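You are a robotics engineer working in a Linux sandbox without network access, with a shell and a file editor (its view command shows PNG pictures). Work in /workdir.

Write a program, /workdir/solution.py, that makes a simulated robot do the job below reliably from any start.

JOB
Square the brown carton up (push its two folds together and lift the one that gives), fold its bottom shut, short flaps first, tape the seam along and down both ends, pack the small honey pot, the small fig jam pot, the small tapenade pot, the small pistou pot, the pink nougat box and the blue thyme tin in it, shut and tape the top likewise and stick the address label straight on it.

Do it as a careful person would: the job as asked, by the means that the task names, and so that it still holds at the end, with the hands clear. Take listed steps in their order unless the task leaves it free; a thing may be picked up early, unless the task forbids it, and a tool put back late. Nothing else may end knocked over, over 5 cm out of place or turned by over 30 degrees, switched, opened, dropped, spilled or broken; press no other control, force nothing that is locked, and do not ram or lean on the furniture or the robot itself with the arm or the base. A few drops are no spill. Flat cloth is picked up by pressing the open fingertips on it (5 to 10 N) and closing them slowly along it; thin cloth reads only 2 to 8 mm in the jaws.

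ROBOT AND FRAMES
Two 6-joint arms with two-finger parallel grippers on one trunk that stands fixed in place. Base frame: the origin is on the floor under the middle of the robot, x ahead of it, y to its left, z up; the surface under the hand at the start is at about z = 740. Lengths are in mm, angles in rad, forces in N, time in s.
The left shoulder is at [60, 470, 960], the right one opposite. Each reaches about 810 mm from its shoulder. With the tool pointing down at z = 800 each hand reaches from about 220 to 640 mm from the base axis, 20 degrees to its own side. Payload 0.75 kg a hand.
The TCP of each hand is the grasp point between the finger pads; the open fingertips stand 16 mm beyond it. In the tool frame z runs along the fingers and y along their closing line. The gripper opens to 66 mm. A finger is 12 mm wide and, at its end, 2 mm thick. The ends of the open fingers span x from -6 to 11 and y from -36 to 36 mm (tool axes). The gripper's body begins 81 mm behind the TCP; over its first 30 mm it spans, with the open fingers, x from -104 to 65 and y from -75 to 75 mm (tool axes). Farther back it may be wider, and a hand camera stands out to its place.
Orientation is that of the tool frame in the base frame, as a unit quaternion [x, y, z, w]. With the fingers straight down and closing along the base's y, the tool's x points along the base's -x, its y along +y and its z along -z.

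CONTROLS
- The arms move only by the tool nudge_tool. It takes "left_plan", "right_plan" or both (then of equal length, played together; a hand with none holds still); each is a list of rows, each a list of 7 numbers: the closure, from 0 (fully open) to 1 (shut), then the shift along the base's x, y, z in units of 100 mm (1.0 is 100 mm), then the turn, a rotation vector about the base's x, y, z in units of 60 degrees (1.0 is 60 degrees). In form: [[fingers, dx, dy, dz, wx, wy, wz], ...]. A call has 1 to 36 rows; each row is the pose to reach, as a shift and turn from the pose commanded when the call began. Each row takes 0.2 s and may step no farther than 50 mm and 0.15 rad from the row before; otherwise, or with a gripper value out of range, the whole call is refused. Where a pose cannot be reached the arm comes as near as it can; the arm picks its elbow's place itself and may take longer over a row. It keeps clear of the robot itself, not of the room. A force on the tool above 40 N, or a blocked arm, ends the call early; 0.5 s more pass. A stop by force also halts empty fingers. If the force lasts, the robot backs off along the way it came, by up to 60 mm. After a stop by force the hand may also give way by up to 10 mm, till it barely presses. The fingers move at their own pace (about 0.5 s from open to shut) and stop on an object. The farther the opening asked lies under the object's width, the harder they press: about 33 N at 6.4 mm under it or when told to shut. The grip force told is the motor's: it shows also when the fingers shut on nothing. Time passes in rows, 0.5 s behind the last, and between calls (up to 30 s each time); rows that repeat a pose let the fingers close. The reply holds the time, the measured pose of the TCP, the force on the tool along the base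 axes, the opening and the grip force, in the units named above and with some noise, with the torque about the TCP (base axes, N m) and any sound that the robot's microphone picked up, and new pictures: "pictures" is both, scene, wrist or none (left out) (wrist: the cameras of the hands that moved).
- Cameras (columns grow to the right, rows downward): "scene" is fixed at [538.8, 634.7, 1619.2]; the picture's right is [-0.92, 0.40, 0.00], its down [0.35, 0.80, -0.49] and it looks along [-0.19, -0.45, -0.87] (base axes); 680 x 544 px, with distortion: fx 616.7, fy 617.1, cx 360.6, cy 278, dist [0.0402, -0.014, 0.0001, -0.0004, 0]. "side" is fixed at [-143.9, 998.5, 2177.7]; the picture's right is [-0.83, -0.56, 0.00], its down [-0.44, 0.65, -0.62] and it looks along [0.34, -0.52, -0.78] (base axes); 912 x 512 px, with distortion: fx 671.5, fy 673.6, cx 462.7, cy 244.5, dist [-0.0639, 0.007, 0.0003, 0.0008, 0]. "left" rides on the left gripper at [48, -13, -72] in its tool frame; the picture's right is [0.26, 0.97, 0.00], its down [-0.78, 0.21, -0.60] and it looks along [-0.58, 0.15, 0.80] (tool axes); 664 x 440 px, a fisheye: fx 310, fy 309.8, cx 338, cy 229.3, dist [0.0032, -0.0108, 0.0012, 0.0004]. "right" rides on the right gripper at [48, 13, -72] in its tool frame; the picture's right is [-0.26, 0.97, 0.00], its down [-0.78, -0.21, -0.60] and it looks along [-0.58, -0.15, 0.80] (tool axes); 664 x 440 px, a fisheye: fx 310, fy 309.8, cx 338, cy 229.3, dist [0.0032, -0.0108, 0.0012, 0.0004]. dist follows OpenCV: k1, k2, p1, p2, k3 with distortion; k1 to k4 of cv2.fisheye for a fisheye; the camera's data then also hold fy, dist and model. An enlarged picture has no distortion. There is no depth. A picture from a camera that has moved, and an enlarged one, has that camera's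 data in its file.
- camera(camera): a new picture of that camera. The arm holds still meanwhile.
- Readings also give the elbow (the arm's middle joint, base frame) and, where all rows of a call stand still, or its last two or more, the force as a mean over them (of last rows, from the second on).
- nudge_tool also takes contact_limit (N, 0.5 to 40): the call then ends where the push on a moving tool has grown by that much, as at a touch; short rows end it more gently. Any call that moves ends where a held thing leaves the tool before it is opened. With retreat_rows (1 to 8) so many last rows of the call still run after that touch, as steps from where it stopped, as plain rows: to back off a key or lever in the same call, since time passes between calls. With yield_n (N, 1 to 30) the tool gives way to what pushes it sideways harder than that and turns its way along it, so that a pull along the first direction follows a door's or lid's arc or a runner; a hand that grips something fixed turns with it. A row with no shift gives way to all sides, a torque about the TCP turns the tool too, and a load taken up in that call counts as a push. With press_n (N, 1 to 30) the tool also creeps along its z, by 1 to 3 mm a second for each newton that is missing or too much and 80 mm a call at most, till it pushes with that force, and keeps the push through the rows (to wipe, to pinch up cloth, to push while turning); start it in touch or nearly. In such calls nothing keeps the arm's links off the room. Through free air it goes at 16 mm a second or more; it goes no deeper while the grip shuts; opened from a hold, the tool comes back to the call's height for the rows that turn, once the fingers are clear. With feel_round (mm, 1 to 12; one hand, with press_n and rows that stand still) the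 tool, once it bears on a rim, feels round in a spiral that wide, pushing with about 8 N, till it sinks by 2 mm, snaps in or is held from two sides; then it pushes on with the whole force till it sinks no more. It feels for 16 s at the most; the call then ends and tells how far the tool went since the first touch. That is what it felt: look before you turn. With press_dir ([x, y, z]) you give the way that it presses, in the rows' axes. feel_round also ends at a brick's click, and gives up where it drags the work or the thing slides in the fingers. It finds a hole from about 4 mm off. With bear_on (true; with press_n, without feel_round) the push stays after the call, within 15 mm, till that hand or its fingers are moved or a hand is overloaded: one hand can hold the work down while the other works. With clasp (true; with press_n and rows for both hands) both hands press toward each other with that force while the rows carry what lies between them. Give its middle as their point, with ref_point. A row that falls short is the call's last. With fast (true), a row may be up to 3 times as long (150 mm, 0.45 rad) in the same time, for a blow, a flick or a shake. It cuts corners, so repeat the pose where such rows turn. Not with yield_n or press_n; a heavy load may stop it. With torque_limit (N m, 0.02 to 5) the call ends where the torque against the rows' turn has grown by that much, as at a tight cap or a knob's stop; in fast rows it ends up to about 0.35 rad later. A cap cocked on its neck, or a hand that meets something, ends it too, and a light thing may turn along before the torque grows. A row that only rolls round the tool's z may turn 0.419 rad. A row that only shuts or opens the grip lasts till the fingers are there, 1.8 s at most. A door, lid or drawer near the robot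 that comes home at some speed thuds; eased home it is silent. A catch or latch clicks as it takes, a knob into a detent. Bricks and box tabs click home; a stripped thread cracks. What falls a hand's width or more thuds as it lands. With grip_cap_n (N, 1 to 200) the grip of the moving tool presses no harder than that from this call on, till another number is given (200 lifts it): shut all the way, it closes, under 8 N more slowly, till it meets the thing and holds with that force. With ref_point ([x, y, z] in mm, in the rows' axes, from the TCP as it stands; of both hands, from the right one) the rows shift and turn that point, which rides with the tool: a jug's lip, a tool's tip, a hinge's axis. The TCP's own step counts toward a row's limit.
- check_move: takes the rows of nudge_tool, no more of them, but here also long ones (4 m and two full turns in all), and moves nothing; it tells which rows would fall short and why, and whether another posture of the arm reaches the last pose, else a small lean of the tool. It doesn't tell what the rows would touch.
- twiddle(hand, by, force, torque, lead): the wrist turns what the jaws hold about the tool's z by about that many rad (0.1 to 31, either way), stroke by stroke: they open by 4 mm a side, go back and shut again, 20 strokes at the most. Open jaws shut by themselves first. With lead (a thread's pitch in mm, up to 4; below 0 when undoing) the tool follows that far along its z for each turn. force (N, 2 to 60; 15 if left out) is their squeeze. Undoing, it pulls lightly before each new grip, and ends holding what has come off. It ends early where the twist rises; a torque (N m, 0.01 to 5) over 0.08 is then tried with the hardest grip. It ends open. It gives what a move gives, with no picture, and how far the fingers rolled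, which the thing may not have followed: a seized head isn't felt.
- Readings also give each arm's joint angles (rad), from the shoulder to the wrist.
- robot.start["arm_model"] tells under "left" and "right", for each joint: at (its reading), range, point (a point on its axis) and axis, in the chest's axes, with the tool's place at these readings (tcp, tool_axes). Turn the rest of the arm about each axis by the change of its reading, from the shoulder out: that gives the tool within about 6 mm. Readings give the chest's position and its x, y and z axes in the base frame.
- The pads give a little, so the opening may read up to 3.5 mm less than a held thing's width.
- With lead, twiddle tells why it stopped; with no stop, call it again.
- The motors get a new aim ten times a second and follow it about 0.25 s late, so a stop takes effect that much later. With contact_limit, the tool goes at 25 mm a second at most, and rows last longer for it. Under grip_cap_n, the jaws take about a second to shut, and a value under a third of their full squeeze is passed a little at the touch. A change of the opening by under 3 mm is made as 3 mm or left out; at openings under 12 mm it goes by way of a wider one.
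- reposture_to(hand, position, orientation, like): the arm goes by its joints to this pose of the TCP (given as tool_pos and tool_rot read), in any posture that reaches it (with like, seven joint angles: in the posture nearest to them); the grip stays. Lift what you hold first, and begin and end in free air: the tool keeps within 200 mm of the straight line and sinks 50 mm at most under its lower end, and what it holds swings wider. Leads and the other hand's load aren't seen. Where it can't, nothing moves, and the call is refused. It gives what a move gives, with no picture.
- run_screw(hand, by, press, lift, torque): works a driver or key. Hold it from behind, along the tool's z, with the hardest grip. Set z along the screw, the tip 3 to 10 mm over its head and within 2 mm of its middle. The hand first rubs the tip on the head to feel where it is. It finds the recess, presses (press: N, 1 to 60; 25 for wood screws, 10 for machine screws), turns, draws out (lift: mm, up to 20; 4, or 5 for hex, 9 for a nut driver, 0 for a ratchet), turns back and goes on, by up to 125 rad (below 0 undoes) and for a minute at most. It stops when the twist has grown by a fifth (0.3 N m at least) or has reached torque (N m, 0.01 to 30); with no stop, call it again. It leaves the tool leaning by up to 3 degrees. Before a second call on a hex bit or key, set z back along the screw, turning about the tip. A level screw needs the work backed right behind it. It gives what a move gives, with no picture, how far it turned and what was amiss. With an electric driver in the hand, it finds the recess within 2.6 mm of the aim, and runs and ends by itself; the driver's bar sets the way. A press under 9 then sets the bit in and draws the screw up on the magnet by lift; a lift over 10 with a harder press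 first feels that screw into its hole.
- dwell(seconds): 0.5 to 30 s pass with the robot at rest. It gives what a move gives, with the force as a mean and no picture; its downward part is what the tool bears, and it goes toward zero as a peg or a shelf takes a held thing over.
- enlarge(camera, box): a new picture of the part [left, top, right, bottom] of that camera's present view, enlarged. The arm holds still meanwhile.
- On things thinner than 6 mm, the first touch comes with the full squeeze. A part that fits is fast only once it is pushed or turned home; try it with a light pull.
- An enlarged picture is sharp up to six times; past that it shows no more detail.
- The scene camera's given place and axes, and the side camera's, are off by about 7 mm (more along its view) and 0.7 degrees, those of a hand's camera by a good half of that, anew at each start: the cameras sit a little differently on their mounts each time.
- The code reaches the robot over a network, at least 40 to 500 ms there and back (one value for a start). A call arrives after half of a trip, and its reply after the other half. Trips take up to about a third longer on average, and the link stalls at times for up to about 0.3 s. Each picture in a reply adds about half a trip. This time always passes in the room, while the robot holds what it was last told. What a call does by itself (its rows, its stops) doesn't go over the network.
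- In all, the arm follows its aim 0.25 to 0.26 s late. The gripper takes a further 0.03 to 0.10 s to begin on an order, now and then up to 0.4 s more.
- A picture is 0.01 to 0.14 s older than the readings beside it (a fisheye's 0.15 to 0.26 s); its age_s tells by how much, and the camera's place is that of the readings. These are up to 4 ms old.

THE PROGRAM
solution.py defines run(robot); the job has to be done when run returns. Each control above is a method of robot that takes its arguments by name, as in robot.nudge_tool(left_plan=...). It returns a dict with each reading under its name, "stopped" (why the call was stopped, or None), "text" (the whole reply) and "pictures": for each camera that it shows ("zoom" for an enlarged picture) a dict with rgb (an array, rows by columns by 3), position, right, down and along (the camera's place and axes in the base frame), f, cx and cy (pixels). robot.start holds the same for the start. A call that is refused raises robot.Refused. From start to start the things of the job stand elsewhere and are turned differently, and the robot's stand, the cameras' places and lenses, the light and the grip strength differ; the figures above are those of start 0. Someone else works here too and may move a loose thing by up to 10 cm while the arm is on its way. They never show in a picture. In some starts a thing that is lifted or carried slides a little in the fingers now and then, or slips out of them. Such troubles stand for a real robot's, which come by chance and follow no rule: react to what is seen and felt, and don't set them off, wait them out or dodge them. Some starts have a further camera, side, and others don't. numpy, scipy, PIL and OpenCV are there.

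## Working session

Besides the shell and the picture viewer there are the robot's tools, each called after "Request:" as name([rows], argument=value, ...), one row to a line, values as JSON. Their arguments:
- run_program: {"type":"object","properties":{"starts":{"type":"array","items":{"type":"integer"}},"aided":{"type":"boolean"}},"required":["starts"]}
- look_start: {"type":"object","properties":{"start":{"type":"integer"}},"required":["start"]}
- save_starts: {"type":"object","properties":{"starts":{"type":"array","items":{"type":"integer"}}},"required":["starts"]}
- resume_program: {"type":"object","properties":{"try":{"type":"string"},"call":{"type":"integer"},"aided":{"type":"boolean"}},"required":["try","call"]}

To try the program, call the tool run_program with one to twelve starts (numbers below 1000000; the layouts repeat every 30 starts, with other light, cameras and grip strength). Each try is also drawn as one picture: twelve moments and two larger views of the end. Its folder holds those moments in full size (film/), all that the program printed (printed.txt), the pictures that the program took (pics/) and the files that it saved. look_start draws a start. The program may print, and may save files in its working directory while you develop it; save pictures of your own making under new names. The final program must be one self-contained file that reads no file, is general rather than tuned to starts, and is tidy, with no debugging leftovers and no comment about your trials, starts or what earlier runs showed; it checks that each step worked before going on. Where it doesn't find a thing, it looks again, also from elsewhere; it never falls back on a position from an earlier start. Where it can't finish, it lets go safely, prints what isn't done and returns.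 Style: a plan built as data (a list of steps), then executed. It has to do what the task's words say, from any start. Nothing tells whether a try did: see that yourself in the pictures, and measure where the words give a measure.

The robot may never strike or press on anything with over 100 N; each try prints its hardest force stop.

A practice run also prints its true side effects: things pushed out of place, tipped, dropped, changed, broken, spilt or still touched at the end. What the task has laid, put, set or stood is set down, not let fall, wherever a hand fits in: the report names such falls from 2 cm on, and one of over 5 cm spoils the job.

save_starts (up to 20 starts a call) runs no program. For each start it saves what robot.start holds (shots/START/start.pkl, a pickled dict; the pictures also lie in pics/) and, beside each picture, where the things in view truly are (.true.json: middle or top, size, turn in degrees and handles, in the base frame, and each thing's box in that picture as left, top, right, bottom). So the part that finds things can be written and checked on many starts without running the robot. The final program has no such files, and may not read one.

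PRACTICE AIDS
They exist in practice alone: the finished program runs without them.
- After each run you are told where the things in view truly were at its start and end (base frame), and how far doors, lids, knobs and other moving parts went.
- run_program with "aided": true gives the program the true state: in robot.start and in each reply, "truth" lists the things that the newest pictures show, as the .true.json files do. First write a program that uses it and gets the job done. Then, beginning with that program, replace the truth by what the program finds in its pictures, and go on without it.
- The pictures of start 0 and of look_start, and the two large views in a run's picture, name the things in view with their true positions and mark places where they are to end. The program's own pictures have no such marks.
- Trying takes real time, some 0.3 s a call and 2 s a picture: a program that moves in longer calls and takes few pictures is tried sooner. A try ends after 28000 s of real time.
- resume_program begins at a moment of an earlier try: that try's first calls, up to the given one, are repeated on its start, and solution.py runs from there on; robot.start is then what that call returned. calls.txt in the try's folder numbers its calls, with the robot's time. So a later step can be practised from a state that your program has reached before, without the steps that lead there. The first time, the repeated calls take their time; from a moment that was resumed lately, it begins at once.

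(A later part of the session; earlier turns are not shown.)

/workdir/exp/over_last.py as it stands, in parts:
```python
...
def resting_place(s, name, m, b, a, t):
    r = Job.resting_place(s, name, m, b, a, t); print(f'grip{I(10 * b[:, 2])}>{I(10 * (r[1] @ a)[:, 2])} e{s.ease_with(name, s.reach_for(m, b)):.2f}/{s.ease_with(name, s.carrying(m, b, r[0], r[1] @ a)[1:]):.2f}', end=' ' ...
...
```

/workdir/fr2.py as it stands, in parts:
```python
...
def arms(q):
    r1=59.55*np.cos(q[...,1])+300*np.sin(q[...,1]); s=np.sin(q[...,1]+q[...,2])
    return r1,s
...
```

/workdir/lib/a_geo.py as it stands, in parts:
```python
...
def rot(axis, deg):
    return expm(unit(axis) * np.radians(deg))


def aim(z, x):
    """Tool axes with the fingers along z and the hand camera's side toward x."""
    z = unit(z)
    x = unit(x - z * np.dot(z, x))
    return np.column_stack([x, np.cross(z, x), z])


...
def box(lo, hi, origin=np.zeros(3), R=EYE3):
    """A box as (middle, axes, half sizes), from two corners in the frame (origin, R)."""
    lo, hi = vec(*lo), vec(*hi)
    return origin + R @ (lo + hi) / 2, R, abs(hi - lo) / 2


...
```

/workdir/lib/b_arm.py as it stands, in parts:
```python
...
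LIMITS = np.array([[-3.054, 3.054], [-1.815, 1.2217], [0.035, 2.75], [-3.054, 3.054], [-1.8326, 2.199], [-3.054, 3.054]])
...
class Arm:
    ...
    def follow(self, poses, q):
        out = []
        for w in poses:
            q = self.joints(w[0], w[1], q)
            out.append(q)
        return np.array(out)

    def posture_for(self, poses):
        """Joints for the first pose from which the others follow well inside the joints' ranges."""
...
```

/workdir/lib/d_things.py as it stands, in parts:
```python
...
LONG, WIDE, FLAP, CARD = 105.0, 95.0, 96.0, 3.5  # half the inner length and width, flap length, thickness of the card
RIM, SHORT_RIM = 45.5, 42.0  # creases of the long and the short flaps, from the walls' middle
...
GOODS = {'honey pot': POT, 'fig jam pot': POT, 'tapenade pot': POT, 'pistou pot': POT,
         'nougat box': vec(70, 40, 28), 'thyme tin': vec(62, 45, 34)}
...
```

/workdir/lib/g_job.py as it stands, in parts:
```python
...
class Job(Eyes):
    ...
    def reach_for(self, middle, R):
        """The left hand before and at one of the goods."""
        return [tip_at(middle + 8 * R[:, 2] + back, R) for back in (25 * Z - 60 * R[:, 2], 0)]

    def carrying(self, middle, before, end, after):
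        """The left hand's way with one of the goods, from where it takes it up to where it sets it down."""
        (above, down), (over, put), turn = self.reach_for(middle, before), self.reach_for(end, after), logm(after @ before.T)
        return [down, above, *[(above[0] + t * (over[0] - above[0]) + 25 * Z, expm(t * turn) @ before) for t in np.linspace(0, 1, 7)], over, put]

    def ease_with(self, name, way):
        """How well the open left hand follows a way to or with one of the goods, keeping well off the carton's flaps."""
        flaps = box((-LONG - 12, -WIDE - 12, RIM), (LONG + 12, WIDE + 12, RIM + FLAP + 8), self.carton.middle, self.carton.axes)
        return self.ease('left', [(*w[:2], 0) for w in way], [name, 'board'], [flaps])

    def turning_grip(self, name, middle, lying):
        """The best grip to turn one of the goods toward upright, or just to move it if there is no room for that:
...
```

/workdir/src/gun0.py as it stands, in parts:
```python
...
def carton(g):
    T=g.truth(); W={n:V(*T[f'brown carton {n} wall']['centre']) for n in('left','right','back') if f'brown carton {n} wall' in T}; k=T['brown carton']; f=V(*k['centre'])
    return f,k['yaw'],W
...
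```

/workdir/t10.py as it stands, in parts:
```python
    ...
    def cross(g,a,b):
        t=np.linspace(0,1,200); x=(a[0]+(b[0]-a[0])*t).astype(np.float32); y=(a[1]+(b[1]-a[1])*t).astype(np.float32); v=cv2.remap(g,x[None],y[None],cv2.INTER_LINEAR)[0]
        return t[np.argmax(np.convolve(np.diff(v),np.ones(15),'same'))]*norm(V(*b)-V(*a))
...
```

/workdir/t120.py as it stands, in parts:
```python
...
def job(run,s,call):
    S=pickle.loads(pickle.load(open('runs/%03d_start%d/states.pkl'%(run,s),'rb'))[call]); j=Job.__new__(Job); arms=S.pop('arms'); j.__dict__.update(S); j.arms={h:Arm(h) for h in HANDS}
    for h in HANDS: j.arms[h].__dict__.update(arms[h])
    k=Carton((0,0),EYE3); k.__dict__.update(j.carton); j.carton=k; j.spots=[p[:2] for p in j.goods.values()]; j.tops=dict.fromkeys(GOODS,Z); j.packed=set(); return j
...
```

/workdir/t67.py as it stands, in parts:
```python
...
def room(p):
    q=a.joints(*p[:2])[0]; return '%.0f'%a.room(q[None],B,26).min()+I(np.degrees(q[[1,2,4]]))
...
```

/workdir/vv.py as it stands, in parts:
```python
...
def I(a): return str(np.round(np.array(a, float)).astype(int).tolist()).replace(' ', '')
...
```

```bash
cd /workdir; sed -n 400,740p lib/g_job.py
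```

```text
        Under load the gun twists, nods and slides in the grip, and the hand makes up for that."""
        G = self.carton.axes @ rot(Y, pitch) @ rot(X, 90)
        reach, force = -G @ GUN_HOLD, self.carton.axes @ vec(along, 0, -down)
        torque = np.cross(reach, force) / 1000
        moment = (torque + np.cross(G @ vec(85, 15, 0), 3.9 * Z) / 1000) @ G[:, 2]
        twist = np.sign(moment) * np.interp(abs(moment), (0, .5, .8, 1.1), (0, 1.5, 9.5, 14))
        return (self.carton.at(x, self.sway, RIM + 2 + ROLLER + z) - reach - self.slid * G[:, 0],
                G @ rot(Z, twist) @ rot(Y, -self.nod) @ GUN_GRIP, None, np.r_[force, torque])

    def tape(self, **how):
        """Tape the seam and both ends, take the hands back, and see that the strip is there."""
        arm = self.arms['right']
        if self.nod or not arm.load:
            self.take_gun()
        if not self.holding:
            self.travel('left', self.holder(12, -40, 110), self.holder(12, -15, 3))
            self.go(left=self.holder(12, -40, 70), step=10)
            self.hold_down()
        self.holding, self.guesses = False, [self.carton.but(left=53, right=53)]
        try:
            self.roll_tape(**how)
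        finally:
            p, R = arm.pose()
            x = (p - R @ GUN_GRIP.T @ GUN_HOLD - self.carton.middle) @ self.carton.axes[:, 0]
            out = -25 if x < -LONG else 10 if x > LONG else 0
            self.go(right=[(p + self.carton.axes @ vec(out, 0, 7), R, None, NO_PUSH), self.roller(x + 1.8 * out, 32, np.interp(x, (-100, 0), (60, 90))),
                           self.roller(min(x + 1.8 * out, 80), 100, 55)], step=8)
            x, y, _ = (self.arms['left'].tip() - self.carton.middle) @ self.carton.axes
            self.go(left=[self.holder(x, y, 3), self.holder(x - 10, y + 40, 70)])
            self.go(right=[self.gun_pose(85, 40, -5, 260, 170), self.gun_pose(75, 35, -14, 100)], step=15)
        if min(self.see_carton('left').flaps.values()) < 90:
            raise Trouble('the flaps have sprung open')
        for part, point, where in (('seam', (0, 0, RIM), (130, 60, 280)), ('near', (-LONG, 0, RIM - 25), (125, 30, 230)),
                                   ('far', (LONG, 0, RIM - 25), (68, 30, 220))):
            self.find(f'the tape ({part})', lambda view: is_taped(view, self.carton, part), 'left', self.carton.at(*point), *where)

    def roll_tape(self, weight, lead, pitch):
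        """Roll a strip up the far end, along the seam and down the near end, and cut it there, while the left hand bears on
        the flaps with a weight. The roller starts a lead to the right, as it veers left. On the near end the gun has this pitch."""
        carton, end, off, self.sway = self.carton, LONG + CARD + ROLLER, np.zeros(2), 0

        def roller(x, z, *more):
            return self.roller(x + off[0], z + off[1], *more)

        def lag():
            return self.lag('right', -GUN_HOLD @ GUN_GRIP) @ carton.axes

        def press(way, x, z, pitch, along, down, nod=0):
            """Press the roller this way on a face, and note how far from its expected place that is met."""
            touch = roller(x, z, pitch)
            self.nod += nod
            self.go(right=[touch, roller(x, z, pitch, along, down)], step=5, turn=3)
            if lag() @ way > 13:
                raise Trouble('the roller slipped off the carton')
            off[:] += np.clip(lag() @ way, -12, 12) * way[::2]
            self.go(right=roller(x, z, pitch, along, down), step=5)

        def aside(view, z):
            return roller_aside(view, carton, LANDING, z, lag()[1]) - lag()[1]

        def steer(right):
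            self.nod += np.degrees(right / -GUN_HOLD[0])

        x, y, _ = (self.arms['left'].tip() - carton.middle) @ carton.axes
        self.go(left=self.holder(x, y, 3, weight, 3))
        self.go(right=[roller(end, 45, 80), roller(LANDING, 35, 100), roller(LANDING, 16, 100)], step=20, turn=4)
        steer(.6 * aside(self.view('left'), 14 + lag()[2]) + lead + self.veer)
        self.go(right=[roller(LANDING + 15, 22, 95), roller(end + 16, 18, 85), roller(end + 10, -LEG_END, 92), roller(end + 5, -LEG_END, 92)],
                step=15, turn=4)
        press(-X, end, -LEG_END, 92, -LEG_PRESS, 0)
        self.go(right=roller(end, -12, 92, -LEG_PRESS), step=5)
        off[0], self.nod, self.slid = 0, self.nod + 4, 5
        self.go(right=[roller(end - 8, -17, 96), roller(end - 8, 14, 100), roller(LANDING, 14, 100)], step=6, turn=3)
        press(-Z, LANDING, 0, 100, -1, 8)
        view = self.view('left')
        left, sway = aside(view, 0), top_aside(view, carton)
        steer(left)
        self.sway, self.veer = sway, self.veer + np.clip(left / 2, -4, 6) * (abs(left) < 20)
        if abs(left - sway) > 5:
            self.go(right=[roller(LANDING, 5, 100), roller(LANDING, 0, 100), roller(LANDING, 0, 100, -1, 8)], step=5)
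        self.go(left=[self.holder(x, y, 10), self.holder(x, 10, 14), self.holder(0, 58, 14), self.holder(0, 58, 3, 14)], step=8)
        self.sway += self.drift / 2
        self.go(right=roller(-TOP_END, 0, 100, -1, 8), step=8)
        self.go(right=[roller(-TOP_END, 1, 100), roller(-97, 3, 70), roller(-97, 3, pitch)], left=self.holder(0, 58, 3, weight, -3), step=10, turn=5)
        self.sway = top_aside(self.view('left'), carton)
        self.drift = self.sway - sway
        self.go(right=[roller(-112, 3, pitch), roller(-end - 6, -9, pitch), roller(-end - 6, -LEG_START, pitch)], step=5)
        off[1] -= np.clip(lag()[2], 0, 8)
        press(X, -end, -LEG_START, pitch, LEG_PRESS, 1, 6)
        self.go(right=roller(-end, -LEG_END, pitch, LEG_PRESS, 1), step=5)
        self.go(right=[roller(-end, -LEG_END, 48, 5), roller(-end - 2, -LEG_END, 56, 4), roller(-end - 5, -LEG_END, 64, 4)], step=8, turn=4)

    # ------------------------------------------------------------ the goods

    def pack(self, name, spot, grips):
        """Set one of the goods on a spot of the carton's floor. Grips are the ways the hand can stand there: yaw, pitch, lean."""
        end = self.carton.at(*spot, CARD / 2 - SHORT_RIM)

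        def see_inside(span):
            self.find(f'the packed {name}', lambda view: place_good(view, name, end, span, end[2]), 'left', self.carton.middle, 110, 82, 300)

        if name in self.packed:
            with suppress(Trouble):
                return see_inside(120)
            self.packed.remove(name)
        self.fetch(name, end, grips)
        see_inside(30)

    def grasp(self, name, width, skin):
        """Shut the left hand gently on one of the goods, which has this width between the fingers and these points on its skin."""
        arm = self.arms['left']
        if self.lag('left')[2] > 7:
            raise Trouble(f'the fingers did not get round the {name}')
        self.go(left=(None, None, 1), hold=5, limits={'grip_cap_n': 12})
        if abs(arm.gap - width + 2) > 6:
            self.release(width + 17)
            raise Trouble(f'the hand missed the {name}')
        self.things.pop(name, None)
        arm.cargo, arm.load = (skin - arm.goal[0]) @ arm.goal[1], (.1, 16 * Z)

    def release(self, gap):
        self.arms['left'].unload()
        self.go(left=(None, None, max(0, 1 - gap / 66)), hold=3, limits={'grip_cap_n': 200})

    def reach_for(self, middle, R):
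        """The left hand before and at one of the goods."""
        return [tip_at(middle + 8 * R[:, 2] + back, R) for back in (25 * Z - 60 * R[:, 2], 0)]

    def carrying(self, middle, before, end, after):
        """The left hand's way with one of the goods, from where it takes it up to where it sets it down."""
        (above, down), (over, put), turn = self.reach_for(middle, before), self.reach_for(end, after), logm(after @ before.T)
        return [down, above, *[(above[0] + t * (over[0] - above[0]) + 25 * Z, expm(t * turn) @ before) for t in np.linspace(0, 1, 7)], over, put]

    def ease_with(self, name, way):
        """How well the open left hand follows a way to or with one of the goods, keeping well off the carton's flaps."""
        flaps = box((-LONG - 12, -WIDE - 12, RIM), (LONG + 12, WIDE + 12, RIM + FLAP + 8), self.carton.middle, self.carton.axes)
        return self.ease('left', [(*w[:2], 0) for w in way], [name, 'board'], [flaps])

    def turning_grip(self, name, middle, lying):
        """The best grip to turn one of the goods toward upright, or just to move it if there is no room for that:
        its worth, the hand's axes as it takes it up and as it sets it down, the width between the fingers, and the thing's new axes."""
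        size, picks = GOODS[name], []
        is_round = size is POT and abs(lying[2, 2]) > .5
        for turn, k, side in product(range(0, 90, 15) if is_round else (0, -15, 15), range(3), (1, -1)):
            axes = rot(Z, turn) @ lying
            for pitches in TURNING_PITCHES * int(size[k] < 50 and abs(axes[2, k]) < .5):
                before, after = (aim(-Z, side * np.cross(axes[:, k], Z)) @ rot(Y, pitch) for pitch in pitches)
                turned = after @ before.T @ axes
                gain = .06 * turned[2, 2] - .03 * abs(turned[2, 1]) * (size is not POT)
                cost = abs(pitches[1]) / 10000 + abs(turn) / 400 * (not is_round)
                picks.append((self.ease_with(name, self.reach_for(middle, before)) + gain - cost, before, after, size[k], turned))
        return max(picks, key=lambda pick: pick[0])

    def resting_place(self, name, middle, before, after, turned):
        """Where such a grip sets one of the goods down, and its turn about the vertical: on the board if it is upright then,
        else on the part of the table where the hand can lean in the most ways, so that it can be turned further."""
        def free(spots, *but):
            return list(spots[np.min([box_distance(spots, b) for b in self.obstacles(but=('table', name, *but))], 0) > 42])

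        def ways(spot):
            return sum(self.ease_with(name, self.reach_for(spot, aim(-Z, out) @ rot(Y, pitch))) > -.02 for out in RING[::3] for pitch in (41, 0, -49))

        def worth(end, yaw):
            further = .08 if self.on_board(end) else self.turning_grip(name, end, yaw @ turned)[0] / 2
            return self.ease_with(name, self.carrying(middle, before, end, yaw @ after)[1:]) + further

        height = abs(turned[2]) @ GOODS[name] / 2 - 3
        spots = sorted(free(np.array([vec(x, y, TABLE + height) for x in range(350, 591, 30) for y in range(270, 541, 30)])), key=ways)[-2:]
        if turned[2, 2] > .5:
            spots += free(np.array([vec(*spot, BOARD + height) for spot in self.spots]), 'board')
        return max(((spot, rot(Z, yaw)) for spot in spots for yaw in range(0, 360, 30)), key=lambda put: worth(*put))

    def turn_over(self, name):
        """Move one of the goods from where it lies to a better place, turning it toward upright on the way."""
        arm, size, seen = self.arms['left'], GOODS[name], self.see_fallen(name)
        for _ in range(3):
            middle, lying = seen
            self.things[name], self.tops[name] = [(middle, lying, size / 2)], lying[:, 2]
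            _, before, after, width, turned = self.turning_grip(name, middle, lying)
            end, yaw = self.resting_place(name, middle, before, after, turned)
            self.travel('left', *[(*w[:2], 0) for w in self.carrying(middle, before, end, yaw @ after)[1:]])
            self.settle('left')
            seen = self.fallen_in(self.view('left'), name, middle, 40) or seen
            if norm(seen[0] - middle) < 15 and abs(np.diag(seen[1].T @ lying))[2 * (size is POT):].min() > .97:
                break
        else:
            raise Trouble(f'it is not clear how the {name} lies')
        way = self.carrying(seen[0], before, end, yaw @ after)
        self.go(left=way[1::-1], step=8)
        self.grasp(name, width, box_skin((seen[0], lying, .45 * size), 15))
        try:
            self.go(left=way[1:-1], step=20)
            self.settle('left')
            self.go(left=way[-1], step=8)
        except Trouble:
            if arm.load:
                self.go(left=way[np.argmin([norm(w[0] - arm.goal[0]) for w in way])::-1], step=15)
            raise
        finally:
            self.release(66)
        self.goods[name], self.things[name], self.tops[name] = end * [1, 1, 0], [(end, yaw @ turned, size / 2)], yaw @ turned[:, 2]
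        self.go(left=way[-2], step=15)

    def stand_up(self, name):
        """The place of one of the goods. If it is not seen standing on the board, it is sought and turned till it does."""
        for _ in range(6):
            with suppress(Trouble):
                if self.tops[name][2] > .5 and self.on_board(self.see_good(name, self.goods[name], 300)):
                    return self.goods[name]
            self.turn_over(name)
        raise Trouble(f'the {name} does not stand up')

    def fetch(self, name, end, grips):
        arm, carton, size = self.arms['left'], self.carton, GOODS[name]
        hold = vec(0 if size is POT else 14, 0, size[2] - 18)

        def closure(spare):
            return max(0, 1 - (size[1] + spare) / 66)

        def hand(p, axes, grip, up=0, closed=None):
            return tip_at(p + axes @ hold + up * Z, axes @ grip, closed)

        def way(place, turn, grip):
            start, axes = frame((*place[:2], place[2] + turn), BOARD)
            back, clear = wrap(heading(carton.axes[:, 0]) - place[2] - turn), (start[1] - carton.middle[1] - 195) / (start[1] - end[1])
            return [hand(start, axes, grip, up, closed) for up, closed in ((60, closure(17)), (40, None), (0, None), (60, None))] + [
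                hand(start + t * (end - start), rot(Z, back * t) @ axes, grip, 205) for t in np.linspace(np.clip(clear, 0, .5), 1, 4)]

        place = self.stand_up(name)
        options = [(turn, rot(Z, yaw) @ aim(-Z, X) @ rot(Y, pitch) @ rot(X, lean), k) for k, (yaw, pitch, lean) in enumerate(grips)
                   for turn in range(0, 360, 20 if size is POT else 180)]
        turn, grip, _ = max(options, key=lambda o: self.ease('left', way(place, *o[:2]), [name, 'board']) - abs(wrap(place[2] + o[0])) / 20000 - .03 * o[2])
        above, hover, *rest = way(place, turn, grip)
        if self.ease('left', [above, rest[0]], [name, 'board']) < -.16:
            self.turn_over(name)
            raise Trouble(f'the {name} stood too near other things')
        self.travel('left', above, *rest, hand(end, carton.axes, grip))
        self.go(left=hover, step=15)
        self.settle('left')
        seen = place_good(self.view('left'), name, place, 30, BOARD)
        if seen is None and self.doubted is not None and norm((place - self.doubted)[:2]) < 4:
            seen = place
        if seen is None or norm((seen - place)[:2]) > 14 or abs(wrap(seen[2] - place[2], 180)) > 12:
            self.doubted = place
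            raise Trouble(f'the {name} is not where it was')
        place = vec(*seen[:2], place[2] + wrap(seen[2] - place[2], 180))
        _, hover, down, *carry = way(place, turn, grip)
        self.go(left=[hover, down], step=8)
        self.grasp(name, size[1], box_skin(good_box(name, place), 15))
        inside = (arm.skin(arm.follow([*carry, hand(end, carton.axes, grip)], arm.q)[-1:], size[1] + 8)[0] - carton.middle) @ carton.axes
        inside = inside[inside[:, 2] < RIM + FLAP]
        middle = end - carton.axes @ ((inside.min(0) + inside.max(0)) / 2 * [1, 1, 0])
        try:
            self.go(left=[*carry, hand(middle, carton.axes, grip, 205)])
            self.settle('left')
            self.go(left=[hand(p, carton.axes, grip, up) for p, up in ((middle, 56), (end, 50), (end, 10))], step=12)
            self.go(left=hand(end, carton.axes, grip, -5), step=4)
            if self.lag('left')[2] > 16:
                raise Trouble(f'the {name} does not reach the floor of the carton')
        except Trouble:
            here = arm.pose()[0]
            if arm.load:
                back = carry[:1] + [w for w in carry[1:] if norm((w[0] - down[0])[:2]) < norm((here - down[0])[:2])]
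                self.go(left=[(vec(*here[:2], back[-1][0][2]), None), *back[::-1], down], step=15)
            elif abs(here[1] - carton.middle[1]) < WIDE + 40:
                self.packed.add(name)
            self.release(size[1] + 12)
            raise
        arm.unload()
        self.packed.add(name)
        self.go(left=hand(end, carton.axes, grip, -3, closure(9)), hold=3)
        self.go(left=[hand(p, carton.axes, grip, up) for p, up in ((end, 40), (middle, 56), (middle, 205))], step=15, limits={'grip_cap_n': 200})

    # ------------------------------------------------------------ the label

    def wiper(self, x, y, z, force=0):
        return self.holder(x, LABEL_ASIDE + y, 3 + z, force, grip=.6)

    def see_label(self, z, droop, span):
        """How far the label is off its place, z above the carton and drooping by an angle, as the left hand's camera sees it."""
        p, level = self.carton.at(0, LABEL_ASIDE, RIM + 2 + z), rot(self.carton.axes[:, 1], -droop)
        place = vec(*p[:2], heading(self.carton.axes[:, 0]))

        def measure(view):
            view.camera = p + level @ (view.camera[0] - p), level @ view.camera[1]
            return place_label(view, place, span, p[2])

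        return self.find('the label', measure, 'left', p, 130, 70, 260) - place

    def lay_label(self):
        """Take the label by its free end, lay it along the seam on one flap and press its other end on."""
        self.label = self.find('the label', lambda view: place_label(view, self.label, (110, 110, 25)), 'right', vec(*self.label[:2], LABEL_TOP), 160, 60, 240)
        origin, axes = frame(self.label, LABEL_TOP)
        self.things['feeder'], off = feeder_boxes(self.label), np.zeros(3)

        def hand(tilt):
            return rot(Y, tilt) @ rot(Z, -15) @ aim(X, Y)

        def pinch(x, z, tilt, grip=None):
            return tip_at(origin + axes @ vec(x - LABEL_HALF[0] + 13, 0, z), axes @ hand(tilt), grip)

        def lay(x, z, tilt):
            turn = rot(Z, -off[2])
            middle = self.carton.at(0, LABEL_ASIDE, RIM + 2 + z) - turn @ vec(*off[:2], 0)
            return tip_at(middle + turn @ self.carton.axes[:, 0] * x, turn @ self.carton.axes @ hand(tilt))

        self.travel('right', pinch(-38, 15, 22, .6), pinch(0, 0, 22), lay(-38, 70, 5), lay(-42, 6, 22))
        self.go(right=pinch(-25, 6, 22))
        self.settle('right')
        self.go(right=pinch(0, 0, 22), step=8)
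        self.go(right=(None, None, 1), hold=3)
        self.go(right=[pinch(-4, 8, 19), pinch(-15, 38, 14)], step=5)
        self.go(right=[pinch(-25, 90, 8), lay(-38, 70, 5)], step=15)
        self.settle('right')
        try:
            off[:] = self.see_label(60, 16, (25, 25, 27))
        except Trouble:
            self.go(right=[pinch(-25, 90, 8), pinch(-15, 38, 14), pinch(0, 2, 20), pinch(0, 2, 20, .6), pinch(-38, 15, 22)], step=10)
            raise
        self.labelled, self.things['label'] = True, [box((-60, -50, 0), (60, 50, 70), self.carton.at(0, LABEL_ASIDE, RIM), self.carton.axes)]
        self.travel('left', self.wiper(27, 120, 70), self.wiper(27, 0, 0))
        del self.things['label']
        self.go(right=lay(-38, 45, 7), step=10)
        self.go(right=[lay(-38, 28, 7), lay(-41, 14, 15), lay(-42, 6, 22)], step=4, turn=3)
        self.go(left=[self.wiper(27, 0, 30), self.wiper(27, 0, 0), self.wiper(27, 0, 0, 8)], step=10)
        self.go(left=self.wiper(12, 0, 0, 8), step=5)
        self.go(right=(None, None, .85), hold=2)
        self.go(right=[lay(-68, 6, 22), lay(-74, 25, 22)], step=5)
        self.go(right=[lay(-85, 50, 22), lay(-115, 85, 22)])

    def stick_label(self):
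        """Lay the label on, wipe it down from end to end, and see that it is straight."""
        if self.labelled:
            self.travel('left', self.wiper(12, 0, 50), self.wiper(12, 0, 0))
            self.go(left=[self.wiper(12, 0, 0), self.wiper(12, 0, 0, 8)], step=10)
        else:
            self.lay_label()
        self.go(left=[self.wiper(-34, 0, 0, 8), self.wiper(34, 0, 0, 8)], step=8)
        self.go(left=[self.wiper(34, 0, 0), self.wiper(34, 0, 20), self.wiper(20, 130, 90)])
        if abs(self.see_label(0, 0, (40, 40, 27))[2]) > 8:
            raise Trouble('the label is not straight')
```

```bash
cd /workdir; cat t120.py t121.py t124.py; cat exp/drop.py; cat lib/h_plan.py lib/i_run.py; cat lib/d_things.py
```

```text
from vv import *
def job(run,s,call):
    S=pickle.loads(pickle.load(open('runs/%03d_start%d/states.pkl'%(run,s),'rb'))[call]); j=Job.__new__(Job); arms=S.pop('arms'); j.__dict__.update(S); j.arms={h:Arm(h) for h in HANDS}
    for h in HANDS: j.arms[h].__dict__.update(arms[h])
    k=Carton((0,0),EYE3); k.__dict__.update(j.carton); j.carton=k; j.spots=[p[:2] for p in j.goods.values()]; j.tops=dict.fromkeys(GOODS,Z); j.packed=set(); return j
def why(j,name,middle,R):
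    arm=j.arms['left']; poses=j.reach_for(middle,R)
    try: Q=arm.follow(poses,arm.posture_for(poses))
    except Trouble: return 'unreach'
    r={n:arm.room(Q,b,66).min() for n,b in j.things.items() if n!=name}; n=min([k for k in r if k not in('table','board')],key=r.get)
    return f"{j.ease_at(name,middle,R):.2f} lim{np.minimum(Q-LIMITS[:,0],LIMITS[:,1]-Q).min():.2f} q5 {abs(Q[:,4]).min():.2f} q3 {Q[:,2].min():.2f} {n[:5]}{r[n]:.0f} tab{r['table']:.0f}"
if __name__=='__main__':
    j=job(92,5029,284); name='honey pot'; m=V(*j.goods[name][:2],BOARD+24.5); print({n:I(p) for n,p in j.goods.items()})
    for az in range(0,360,30):
        print(az,' | '.join(why(j,name,m,aim(-Z,rot(Z,az)@X)@rot(Y,p)) for p in(41,-49)))
from t120 import *
def lay(j,s):
    L=layout(s); j.goods={}
    for n in GOODS:
        t=[t for k,t in L.items() if k.endswith(n)]
        if not t: return False
        t=t[0]; j.goods[n]=V(*t['centre'][:2],t['yaw']+90*(t['size'][0]<t['size'][1])); j.things[n]=[good_box(n,j.goods[n])]
    j.spots=[p[:2] for p in j.goods.values()]; middle,size,turn=cv2.minAreaRect(np.float32(j.spots)); half=V(*size)/2+45
    j.things['board']=[box((*-half,0),(*half,8),*frame((*middle,turn)))]; return True
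if __name__=='__main__':
  j=job(92,5029,284); name='honey pot'
  for s in range(int(sys.argv[1]),30,2):
    if not lay(j,s): continue
    t0=time.time(); R=[]
    for x in range(260,621,40):
        for y in range(260,541,40):
            m=V(x,y,TABLE+24)
            if box_distance(m-24*Z,j.things['board'][0])<28: continue
            e=[max(j.ease_at(name,m,aim(-Z,rot(Z,az)@X)@rot(Y,p)) for az in range(0,360,30)) for p in(41,-49)]
            R.append((sum(e),x,y))
    R.sort(reverse=True); print(s,I(j.things['board'][0][0][:2]),[(round(a,2),x,y) for a,x,y in R[:5]],'%.0fs'%(time.time()-t0))
# plan-only: how many moves from a random fall till upright on the board
from t121 import *
j=job(92,5029,284); rng=np.random.default_rng(int(sys.argv[2]))
for s in range(int(sys.argv[1]),30,2):
    if not lay(j,s): continue
    k=rng.integers(6); name=list(GOODS)[k]; size=GOODS[name]
    for n in list(GOODS)[:k]: j.things.pop(n)
    while True:
        p=V(rng.uniform(330,520),rng.uniform(200,330),0); foot=BOARD if j.on_board(p) else TABLE
        att=[EYE3,rot(Y,90),rot(Y,180),rot(X,90)][rng.integers(3 if size is POT else 4)]; lying=rot(Z,rng.uniform(0,360))@att; m=p+(foot+abs(lying[2])@size/2)*Z
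        if min(box_distance(box_skin((m,lying,.45*size),10),b).min() for b in j.obstacles(but=('table','board',name)))>1: break
    if lying[2,2]>.5: continue
    print(s,name[:3],I(m),I(10*lying[:,2]),end=' '); t0=time.time()
    for n in range(6):
        _,b,a,w,t=j.turning_grip(name,m,lying); end,yaw=j.resting_place(name,m,b,a,t)
        print(f'| {j.ease_with(name,j.reach_for(m,b)):.2f}/{j.ease_with(name,j.carrying(m,b,end,yaw@a)[1:]):.2f} z{t[2,2]:.0f}{I(end[:2])}',end=' '); m,lying=end+3*Z,yaw@t
        if t[2,2]>.5 and j.on_board(m): break
    else: print('FAIL',end=' ')
    print('%.0fs'%(time.time()-t0))
# practice only: let the good go at a row of the carry
DROPS = {n: int(r) for n, r in zip(GOODS, np.random.default_rng(SEED).integers(11, 16, 6))}
_go = Dev.go
def tell(s, name):
    t = [t for n, t in s.known.items() if n.endswith(name)][0]; return f"{I(t['centre'])}t{t.get('tilt')}"
def go(s, *a, **k):
    arm, name = s.arms['left'], PLAN[s.step][2].get('name')
    if name and arm.load and DROPS.get(name) and isinstance(k.get('left'), list) and len(k['left']) == 6 and not DRY:
        n = DROPS.pop(name); rows = Job.rows(s, {'left': k['left']}, 25, 6)['left'][:n]
        _go(s, left=[(p, R, g if j < n - 2 else .1, f) for j, (p, R, g, f) in enumerate(rows)], step=26, turn=6.1, limits={'grip_cap_n': 200})
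        s.call('dwell', seconds=2); arm.unload(); raise Trouble(f'dropped {tell(s, name)}')
    return _go(s, *a, **k)
Dev.go = go
def turn_over(s, name):
    print('\n TURN', tell(s, name), end=' '); Job.turn_over(s, name); print('->', tell(s, name), I(10 * s.tops[name]), f'#{s.n}')
Dev.turn_over = turn_over
def resting_place(s, name, m, b, a, t):
    r = Job.resting_place(s, name, m, b, a, t); print(f'grip{I(10 * b[:, 2])}>{I(10 * (r[1] @ a)[:, 2])} e{s.ease_with(name, s.reach_for(m, b)):.2f}/{s.ease_with(name, s.carrying(m, b, r[0], r[1] @ a)[1:]):.2f}', end=' '); return r
Dev.resting_place = resting_place

# ---------------------------------------------------------------- the plan

def both(*row):
    return {'left': row, 'right': row}


PLAN = [
    ('find the flat carton', 'calibrate', {}),
    ('find the goods, the tape gun and the label', 'survey', {}),
    ('slide the flat carton clear', 'slide_flat', {}),
    ('square the carton up', 'square', {}),
    ('stand it on its top', 'tip', dict(place=vec(410, 30), axes=rot(Z, 90), contact=(0, -40, 0))),
    ('fold the short bottom flaps', 'fold_short', dict(most=128, tilts=both(45, 45, 38, 16), lean=both(0, 0, 0, 0), aside=both(0, 0, 0, 0))),
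    ('turn the seam away from the robot', 'swing', dict(place=vec(402, -48))),
    ('fold the long bottom flaps', 'fold_long', dict(tilt=75, most=82, eye=1)),
    ('take the tape gun', 'take_gun', {}),
    ('tape the bottom', 'tape', dict(weight=25, lead=4, pitch=38)),
    ('put the tape gun back', 'stow_gun', {}),
    ('turn to the top', 'other_end', {}),
    ('lay the carton on its end wall', 'tip', dict(place=vec(390, 0), axes=rot(Y, 90), contact=(-40, 0, -15))),
    ('stand it on its bottom', 'tip', dict(place=vec(392, 28), axes=EYE3, contact=(-45, 0, 30))),
    ('push it toward the goods', 'shove', dict(hand='right', place=vec(398, 75), slope=30)),
    ('pack the honey pot', 'pack', dict(name='honey pot', spot=(65, -31), grips=[(342, 21, -8)])),
    ('pack the fig jam pot', 'pack', dict(name='fig jam pot', spot=(65, 31), grips=[(30, 24, 4)])),
    ('pack the tapenade pot', 'pack', dict(name='tapenade pot', spot=(7, -33), grips=[(150, -18, 12)])),
    ('pack the pistou pot', 'pack', dict(name='pistou pot', spot=(7, 33), grips=[(210, -18, -12)])),
    ('pack the nougat box', 'pack', dict(name='nougat box', spot=(-62, -27), grips=[(180, 9, 12), (0, -30, -10)])),
    ('pack the thyme tin', 'pack', dict(name='thyme tin', spot=(-62, 27), grips=[(180, 9, -12), (0, -30, 10)])),
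    ('push it back if it has been shifted', 'shove', dict(hand='right', place=vec(398, 75), slope=30)),
    ('bend the left top flap out of the way', 'spread', {}),
    ('fold the short top flaps', 'fold_short', dict(most=112, tilts={'left': (0, -3, 0, 6), 'right': (35, 37, 36, 32)},
                                                    lean={'left': (20, 10, 3, 3), 'right': (20, 15, 7, 7)},
                                                    aside={'left': (15, -8, -4, -4), 'right': (-20, -10, -7, -7)})),
    ('push the carton toward the tape gun', 'shove', dict(hand='left', place=vec(400, -28), slope=13)),
    ('fold the long top flaps', 'fold_long', dict(tilt=60, most=61, eye=-1)),
    ('take the tape gun', 'take_gun', {}),
    ('tape the top', 'tape', dict(weight=20, lead=10, pitch=42)),
    ('put the tape gun back', 'stow_gun', {}),
    ('stick the label on', 'stick_label', {}),
    ('take the hands away', 'park', dict(hands=HANDS)),
]


def run(robot):
    job = Job(robot)
    for k, step in enumerate(PLAN):
        if not job.attempt(*step):
            job.give_up()
            print('Not done:', '; '.join(title for title, _, _ in PLAN[k:]))
            return
    print('The carton is packed, taped and labelled.')

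# ---------------------------------------------------------------- the things

LONG, WIDE, FLAP, CARD = 105.0, 95.0, 96.0, 3.5  # half the inner length and width, flap length, thickness of the card
RIM, SHORT_RIM = 45.5, 42.0  # creases of the long and the short flaps, from the walls' middle
FLAPS = ('far', 'near', 'left', 'right')
LYING = rot(Y, -90) @ rot(Z, 90)  # on its left wall, with its bottom toward the robot
DOWN = aim(-Z, -X)


class Carton:
    """The carton at rest on the table. Its x runs along the seam and its z to the end that is worked on, whose flaps
    are bent in by the angles upper; those of the other end are open or shut. Skew is its angle out of square."""

    def __init__(self, place, axes, upper=(0, 0, 0, 0), lower=0, skew=0):
        self.axes, self.flaps, self.lower, self.skew = axes, dict(zip(FLAPS, upper)), lower, skew
        self.middle = np.zeros(3)
        self.middle = vec(*place[:2], TABLE - min(c[2] - abs(A[2]) @ half for c, A, half in self.boxes()))

    def but(self, place=None, axes=None, skew=None, **flaps):
        return Carton(self.middle if place is None else place, self.axes if axes is None else axes,
                      {**self.flaps, **flaps}.values(), self.lower, self.skew if skew is None else skew)

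    def at(self, *p):
        return self.middle + self.axes @ vec(*p)

    def wall(self, name):
        """A wall's middle, its axes (level, upward, outward) and its half sizes."""
        lean, s = vec(sin(self.skew), cos(self.skew), 0), 1 if name in ('far', 'left') else -1
        middle, out, half = (LONG * X, vec(lean[1], -lean[0], 0), (WIDE, SHORT_RIM)) if name in FLAPS[:2] else (WIDE * lean, Y, (LONG, RIM))
        axes = np.array([vec(-out[1], out[0], 0) * s, Z, out * s]).T
        return self.at(*s * (middle + out * CARD / 2)), self.axes @ axes, vec(*half, CARD / 2)

    def flap(self, name, angle=None, end=1):
        """The middle of a flap's crease and its axes: along the crease, along the flap, outward."""
        middle, axes, half = self.wall(name)
        axes = axes * [end, end, 1]
        return middle + axes[:, 1] * half[1], axes @ hinge(0, -np.radians(self.flaps[name] if angle is None else angle))

    def boxes(self):
        parts = [self.wall(name) for name in FLAPS]
        for name, (_, _, half) in zip(FLAPS, parts[:4]):
            for crease, axes in (self.flap(name), self.flap(name, self.lower, -1)):
                parts.append((crease + axes[:, 1] * FLAP / 2, axes, vec(half[0] - 3, FLAP / 2, CARD / 2)))
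        return parts


def frame(place, z=TABLE):
    """Origin and axes of a level thing at a place (x, y, heading)."""
    return vec(place[0], place[1], z), rot(Z, place[2])


def flat_boxes(place):
    """The flat carton; its place is that of the wall that lies on the table between y = -105 and 105."""
    return [box((-142, -295, 0), (142, 105, 14), *frame(place))]


# The label's place is its middle, with its free end toward -x.
LABEL_TOP, LABEL_HALF = TABLE + 75, (55, 46)


def feeder_boxes(place):
    return [box((-31, -60, -75), (87, 60, 0), *frame(place, LABEL_TOP)), box((-55, -46, -2), (55, 46, 0), *frame(place, LABEL_TOP))]


# The gun's frame: origin in the roller's middle, x from the handle to the roller, y to the blade's side, z up as it lies.
GUN_LEVEL, GUN_HOLD, ROLLER = TABLE + 29, vec(-198, 33.5, -5), 12
GUN_GRIP = aim(-cos(20) * Z - sin(20) * X, -X)
GUN_BOXES = [box((-162, 3, -25), (-52, 113, 29)), box((-295, 21, -16), (-167, 46, 16)), box((-178, 10, -29), (-60, 66, -26)),
             box((-60, -8, -29), (12, 27, 25))]
RING = np.array([[cos(a), sin(a), 0] for a in range(0, 360, 10)])
GUN_RIM = np.vstack([RING * 55 + vec(-107, 58, z) for z in (-25, 25)] + [RING * 12 + z * Z for z in (-27, 25)]
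                    + [[(-178, 74, -29), (-178, 18, -29), (-10, -4, -29), (-12, 25.5, 25), (-12, 25.5, -27)]]
                    + [[(-295, y, z) for y in (21, 46) for z in (-16, 16)]])


def gun_boxes(place):
    origin, axes = frame(place, GUN_LEVEL)
    return [(origin + axes @ middle, axes, half) for middle, _, half in GUN_BOXES]


POT = vec(49, 49, 42)
POT_SKIN = np.vstack([radius * RING[::2] + end * z * Z for radius, z in ((24.5, 16), (22.6, 21)) for end in (-1, 1)])
GOODS = {'honey pot': POT, 'fig jam pot': POT, 'tapenade pot': POT, 'pistou pot': POT,
         'nougat box': vec(70, 40, 28), 'thyme tin': vec(62, 45, 34)}
BOARD = TABLE + 8


def good_box(name, place, foot=BOARD):
    half = GOODS[name] * (.45 if GOODS[name] is POT else .5)
    return box((-half[0], -half[1], 0), (half[0], half[1], GOODS[name][2]), *frame(place, foot))
```

```bash
cd /workdir; export OMP_NUM_THREADS=1; cat > t136.py <<'EOF'
from t120 import *
j=job(118,10033,357); name='nougat box'
for n in list(GOODS)[:4]: j.things.pop(n,None)
print({n:len(b) for n,b in j.things.items()}, I(j.carton.middle))
m=V(328,214,760); lying=rot(Z,-26)@rot(X,90)
def detail(j,name,way):
    arm=j.arms['left']; poses=[(*w[:2],0) for w in way]
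    try: Q=arm.follow(poses,arm.posture_for(poses))
    except Trouble: return 'unreach'
    r={n:arm.room(Q,b,66).min() for n,b in j.things.items() if n not in(name,'table','board')}; n=min(r,key=r.get)
    flaps = box((-LONG - 12, -WIDE - 12, RIM), (LONG + 12, WIDE + 12, RIM + FLAP + 8), j.carton.middle, j.carton.axes)
    return f"lim{np.minimum(Q-LIMITS[:,0],LIMITS[:,1]-Q).min():.2f} q5 {abs(Q[:,4]).min():.2f} q3 {Q[:,2].min():.2f} {n[:5]}{r[n]:.0f} flaps{arm.room(Q,[flaps],66).min():.0f}"
if __name__=='__main__':
  for s in (1,-1):
    lying=rot(Z,-26)@rot(X,90*s); size=GOODS[name]; R=[]
    for turn,k,side in product((0,-15,15),range(3),(1,-1)):
        axes=rot(Z,turn)@lying
        if size[k]<50 and abs(axes[2,k])<.5:
            for p in (41,20,0,-25,-49,-60,55):
                b=aim(-Z,side*np.cross(axes[:,k],Z))@rot(Y,p); w=j.reach_for(m,b); R.append((j.ease_with(name,w),turn,k,side,p,detail(j,name,w)))
    for r in sorted(R,reverse=True)[:10]: print('%.2f'%r[0],*r[1:])
    _,b,a,w,t=j.turning_grip(name,m,lying); end,yaw=j.resting_place(name,m,b,a,t); print(I(end),detail(j,name,j.carrying(m,b,end,yaw@a)[1:]),detail(j,name,j.reach_for(m,b)),j.ease_with(name,j.carrying(m,b,end,yaw@a)[1:]))
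EOF
python3 t136.py
```

```text
{'table': 1, 'stand': 2, 'shoulders': 2, 'card': 1, 'carton': 12, 'feeder': 2, 'nougat box': 1, 'thyme tin': 1, 'board': 1, 'gun': 4} [398,78,787]
-0.26 15 2 1 -49 lim0.18 q5 0.78 q3 2.45 carto-1 flaps-2
-0.31 0 2 1 -49 lim0.04 q5 0.67 q3 2.55 carto-1 flaps8
-0.32 -15 2 1 -49 lim-0.02 q5 0.63 q3 2.59 carto1 flaps12
-0.33 -15 2 -1 41 lim-0.01 q5 0.34 q3 2.55 stand0 flaps14
-0.40 -15 2 1 -60 lim-0.11 q5 1.15 q3 2.63 stand1 flaps27
-0.52 15 2 1 -60 lim0.15 q5 1.04 q3 2.47 stand-11 flaps9
-0.52 -15 2 -1 20 lim-0.00 q5 0.17 q3 2.33 carto-0 flaps-6
-0.56 0 2 -1 20 lim0.26 q5 0.24 q3 2.31 carto-1 flaps-13
-0.61 0 2 -1 41 lim0.11 q5 0.37 q3 2.51 stand-13 flaps6
-0.64 0 2 1 -60 lim-0.02 q5 1.07 q3 2.58 stand-11 flaps19
[560,480,772] lim0.18 q5 0.41 q3 1.42 carto9 flaps-2 lim0.18 q5 0.78 q3 2.45 carto-1 flaps-2 -0.2606418138875729
-0.26 15 2 -1 -49 lim0.18 q5 0.78 q3 2.45 carto-1 flaps-2
-0.31 0 2 -1 -49 lim0.04 q5 0.67 q3 2.55 carto-1 flaps8
-0.32 -15 2 -1 -49 lim-0.02 q5 0.63 q3 2.59 carto1 flaps12
-0.33 -15 2 1 41 lim-0.01 q5 0.34 q3 2.55 stand0 flaps14
-0.40 -15 2 -1 -60 lim-0.11 q5 1.15 q3 2.63 stand1 flaps27
-0.52 15 2 -1 -60 lim0.15 q5 1.04 q3 2.47 stand-11 flaps9
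-0.52 -15 2 1 20 lim-0.00 q5 0.17 q3 2.33 carto-0 flaps-6
-0.56 0 2 1 20 lim0.26 q5 0.24 q3 2.31 carto-1 flaps-13
-0.61 0 2 1 41 lim0.11 q5 0.37 q3 2.51 stand-13 flaps6
-0.64 0 2 -1 -60 lim-0.02 q5 1.07 q3 2.58 stand-11 flaps19
[560,480,772] lim0.18 q5 0.24 q3 0.92 carto9 flaps-2 lim0.18 q5 0.78 q3 2.45 carto-1 flaps-2 -0.2854467718576718
```

```bash
cd /workdir; sed -n 60,227p lib/f_eyes.py
```

```text
# Views of the flat carton that tell the joints' errors apart: azimuth, elevation, distance, roll, wrist posture.
CALIBRATION_VIEWS = [(140, 55, 260, 150, 0), (200, 35, 390, 90, 0), (110, 40, 340, 120, 0), (120, 45, 390, 15, 0),
                     (130, 35, 410, -105, 1), (90, 40, 390, 165, 1), (80, 35, 400, -75, 1)]


class Eyes(Rig):
    """Takes the hands' cameras to where they see things, and keeps what is known of these."""

    def __init__(self, robot):
        super().__init__(robot)
        self.flat = self.carton = self.gun = self.label = None
        self.goods, self.packed, self.spots, self.guesses = {}, set(), [], []
        self.tops = dict.fromkeys(GOODS, Z)  # the way that the top of each of the goods is thought to face

    def viewpoint(self, hand, point, azimuth, elevation, distance, roll, pitch=24):
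        """The pose from which a hand's camera looks at a point; the azimuth runs from ahead round the hand's own side."""
        s = SIDE[hand]
        away = vec(cos(elevation) * cos(azimuth), s * cos(elevation) * sin(azimuth), sin(elevation))
        R = aim(-away, Z) @ rot(Z, roll * s) @ rot(Y, pitch)
        return point + away * distance - R @ vec(48, 0, -72), R, 0

    def view(self, hand):
        self.call('dwell', seconds=.5)
        return View(self.arms[hand], self.arms[OTHER[hand]], self.call('camera', camera=hand)['pictures'][hand])

    def look(self, hand, point, azimuth, elevation, distance):
        """A view of a point from about this direction, from a place that is easy to get to."""
        arm, options = self.arms[hand], []
        for a, e, roll in product((0, -20, 20, -45, 45), (0, -12, 12, -24), range(0, 360, 30)):
            pose = self.viewpoint(hand, point, azimuth + a, elevation + e, distance, roll, 18)
            try:
                postures = arm.joints(*pose[:2])
            except Trouble:
                continue
            options += [(abs(a) / 30 + abs(e) / 12 + abs(sin(roll)) / 2 + norm(q - arm.q) / 2, wrist, q, pose) for wrist, q in enumerate(postures)
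                        if (q > LIMITS[:, 0] + .15).all() and (q < LIMITS[:, 1] - .15).all() and abs(q[4]) > .3 and .75 < q[2] < 2.6]
        boxes = self.obstacles(hand)
        for _, wrist, q, pose in sorted(options, key=lambda o: o[0]):
            if arm.room(q[None], boxes, 66).min() > 28:
                self.travel(hand, pose, wrist=wrist)
                return self.view(hand)
        raise Trouble(f'the {hand} hand has no place to look from')

    def find(self, what, measure, hand, point, azimuth, elevation, distance):
        """Look from one direction after another till measure makes something of a view."""
        for turn, rise, farther in ((0, 0, 1), (-55, -10, 1.1), (50, -15, 1.1), (0, 15, 1.4), (-80, -25, 1.4), (-120, 5, 1.2), (20, -30, 1.3)):
            try:
                found = measure(self.look(hand, point, azimuth + turn, min(elevation + rise, 88), distance * farther))
            except Trouble:
                continue
            if found is not None:
                return found
        raise Trouble(f'{what} is not to be seen')

    def calibrate(self):
        """Find the flat carton and use it as the target that shows how the arms' readings are off."""
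        self.things['unknown'] = [box((150, -1000, TABLE), (1100, 1000, TABLE + 90))]
        place, span = vec(420, 95, 5), (110, 110, 30)
        place, _ = find_flat(self.view('right'), place, span)
        matches, mounts = [], {}
        for hand in HANDS[::-1]:
            views = []
            for *where, wrist in CALIBRATION_VIEWS:
                origin, axes = frame(place)
                try:
                    self.travel(hand, self.viewpoint(hand, origin - 95 * axes[:, 1], *where), wrist=wrist)
                except Trouble:
                    continue
                views.append(self.view(hand))
                match = find_flat(views[-1], place, (110, 110, 30))[1]
                if match.share > .45:
                    matches.append(match)
            if sum(m.view.arm.name == hand for m in matches) < 4:
                raise Trouble(f'the {hand} camera did not see the flat carton')
            mounts[hand] = camera_mount(views)
            self.travel(hand, self.viewpoint(hand, vec(450, 380 * SIDE[hand], 770), 180, 75, 300, 180))
        errors, self.flat, misfits = calibration(matches, mounts, place)
        if np.sort(misfits)[-2] > 1.6:
            raise Trouble('the views of the flat carton disagree')
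        for hand, arm in self.arms.items():
            arm.errors = errors[hand]
            arm.goal = arm.pose()
        self.things['carton'] = flat_boxes(self.flat)

    def survey(self):
        """Find the label on its feeder, the tape gun, and the goods on their board."""
        self.label = self.find('the label', lambda view: place_label(view, vec(500, -290, 0), (130, 110, 35)), 'right', vec(500, -285, LABEL_TOP), 180, 70, 420)
        self.things['feeder'] = feeder_boxes(self.label)
        self.see_gun(self.label + vec(80, -190, 0), (110, 80, 35), 380)
        for name in GOODS:
            if name not in self.goods:
                self.see_good(name, np.mean([*self.goods.values()], 0) if self.goods else vec(430, 410, 0), 420)
        self.spots = [place[:2] for place in self.goods.values()]
        middle, size, turn = cv2.minAreaRect(np.float32(self.spots))
        half = vec(*size) / 2 + 45
        self.things['board'] = [box((*-half, 0), (*half, BOARD - TABLE), *frame((*middle, turn)))]
        del self.things['unknown']

    def expect(self, carton):
        self.carton, self.things['carton'] = carton, carton.boxes()
        return carton

    def see_flat(self):
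        origin, axes = frame(self.flat)
        self.flat = self.find('the flat carton', lambda view: place_flat(view, self.flat), 'right', origin - 95 * axes[:, 1], 150, 58, 330)
        self.things['carton'] = flat_boxes(self.flat)
        return self.flat

    def see_carton(self, hand):
        point = vec(*self.carton.middle[:2], (TABLE + max(b[0][2] for b in self.carton.boxes()) + 55) / 2)

        def seen_by(hand):
            return self.find('the carton', lambda view: place_carton(view, self.carton, self.guesses), hand, point, 125, 50, 420)

        try:
            self.expect(seen_by(hand))
        except Trouble:
            other = self.arms[OTHER[hand]]
            if len(other.cargo) or other.push.any():
                raise
            self.expect(seen_by(other.name))
        self.guesses = []
        return self.carton

    def see_gun(self, place, span, distance):
        origin, axes = frame(place, GUN_LEVEL)
        self.gun = self.find('the tape gun', lambda view: place_gun(view, place, span), 'right', origin + axes @ vec(-160, 40, 0), 150, 65, distance)
        self.things['gun'] = gun_boxes(self.gun)

    def see_good(self, name, place, distance):
        """Find one of the goods near a place, and note where the others are that are not packed yet."""
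        def hidden(view, other):
            return sample(view.free, view.project(25 * RING + vec(*self.goods[other][:2], BOARD + GOODS[other][2]))).min() < .5

        def measure(view):
            known = [other for other in self.goods if other != name]
            seen = {other: place_good(view, other, self.goods.get(other, place), 120 if other in known else 200, BOARD)
                    for other in GOODS if other not in self.packed and not (other in known and hidden(view, other))}
            seen = {other: found for other, found in seen.items() if found is not None}
            seen = {other: found for other, found in seen.items()
                    if other not in PALE or sum(norm((found - p)[:2]) < 30 for p in seen.values()) == 1}
            for other, found in seen.items():
                self.goods[other], self.things[other] = found, [good_box(other, found)]
            return seen.get(name)

        return self.find(f'the {name}', measure, 'left', vec(*place[:2], BOARD + 30), 170, 70, distance)

    def on_board(self, place):
        return box_distance(vec(*place[:2], BOARD - 1), self.things['board'][0]) < 0

    def fallen_in(self, view, name, place, span):
        by_wall = box((-LONG, WIDE + 6, -RIM), (LONG, WIDE + 55, 10), self.carton.middle, self.carton.axes)
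        view.hide(view.covered(self.obstacles(but=('table', 'board', 'card', name)), [by_wall]))
        return place_fallen(view, name, place, span, BOARD if self.on_board(place) else TABLE, self.tops[name])

    def see_fallen(self, name):
        """Find one of the goods any way up: at its last known place, else anywhere on its side of the table."""
        def close_by(place, azimuth):
            return self.fallen_in(self.look('left', vec(*place[:2], BOARD + 15), azimuth, 70, 240), name, place, 40)

        def from_afar(view):
            if rough := self.fallen_in(view, name, around, 280):
                return close_by(rough[0], heading(view.camera[0] - rough[0]))

        around = vec(430, 320, BOARD + 15)
        return close_by(self.goods[name], 160) or self.find(f'the {name}', from_afar, 'left', around, 170, 70, 440)
```

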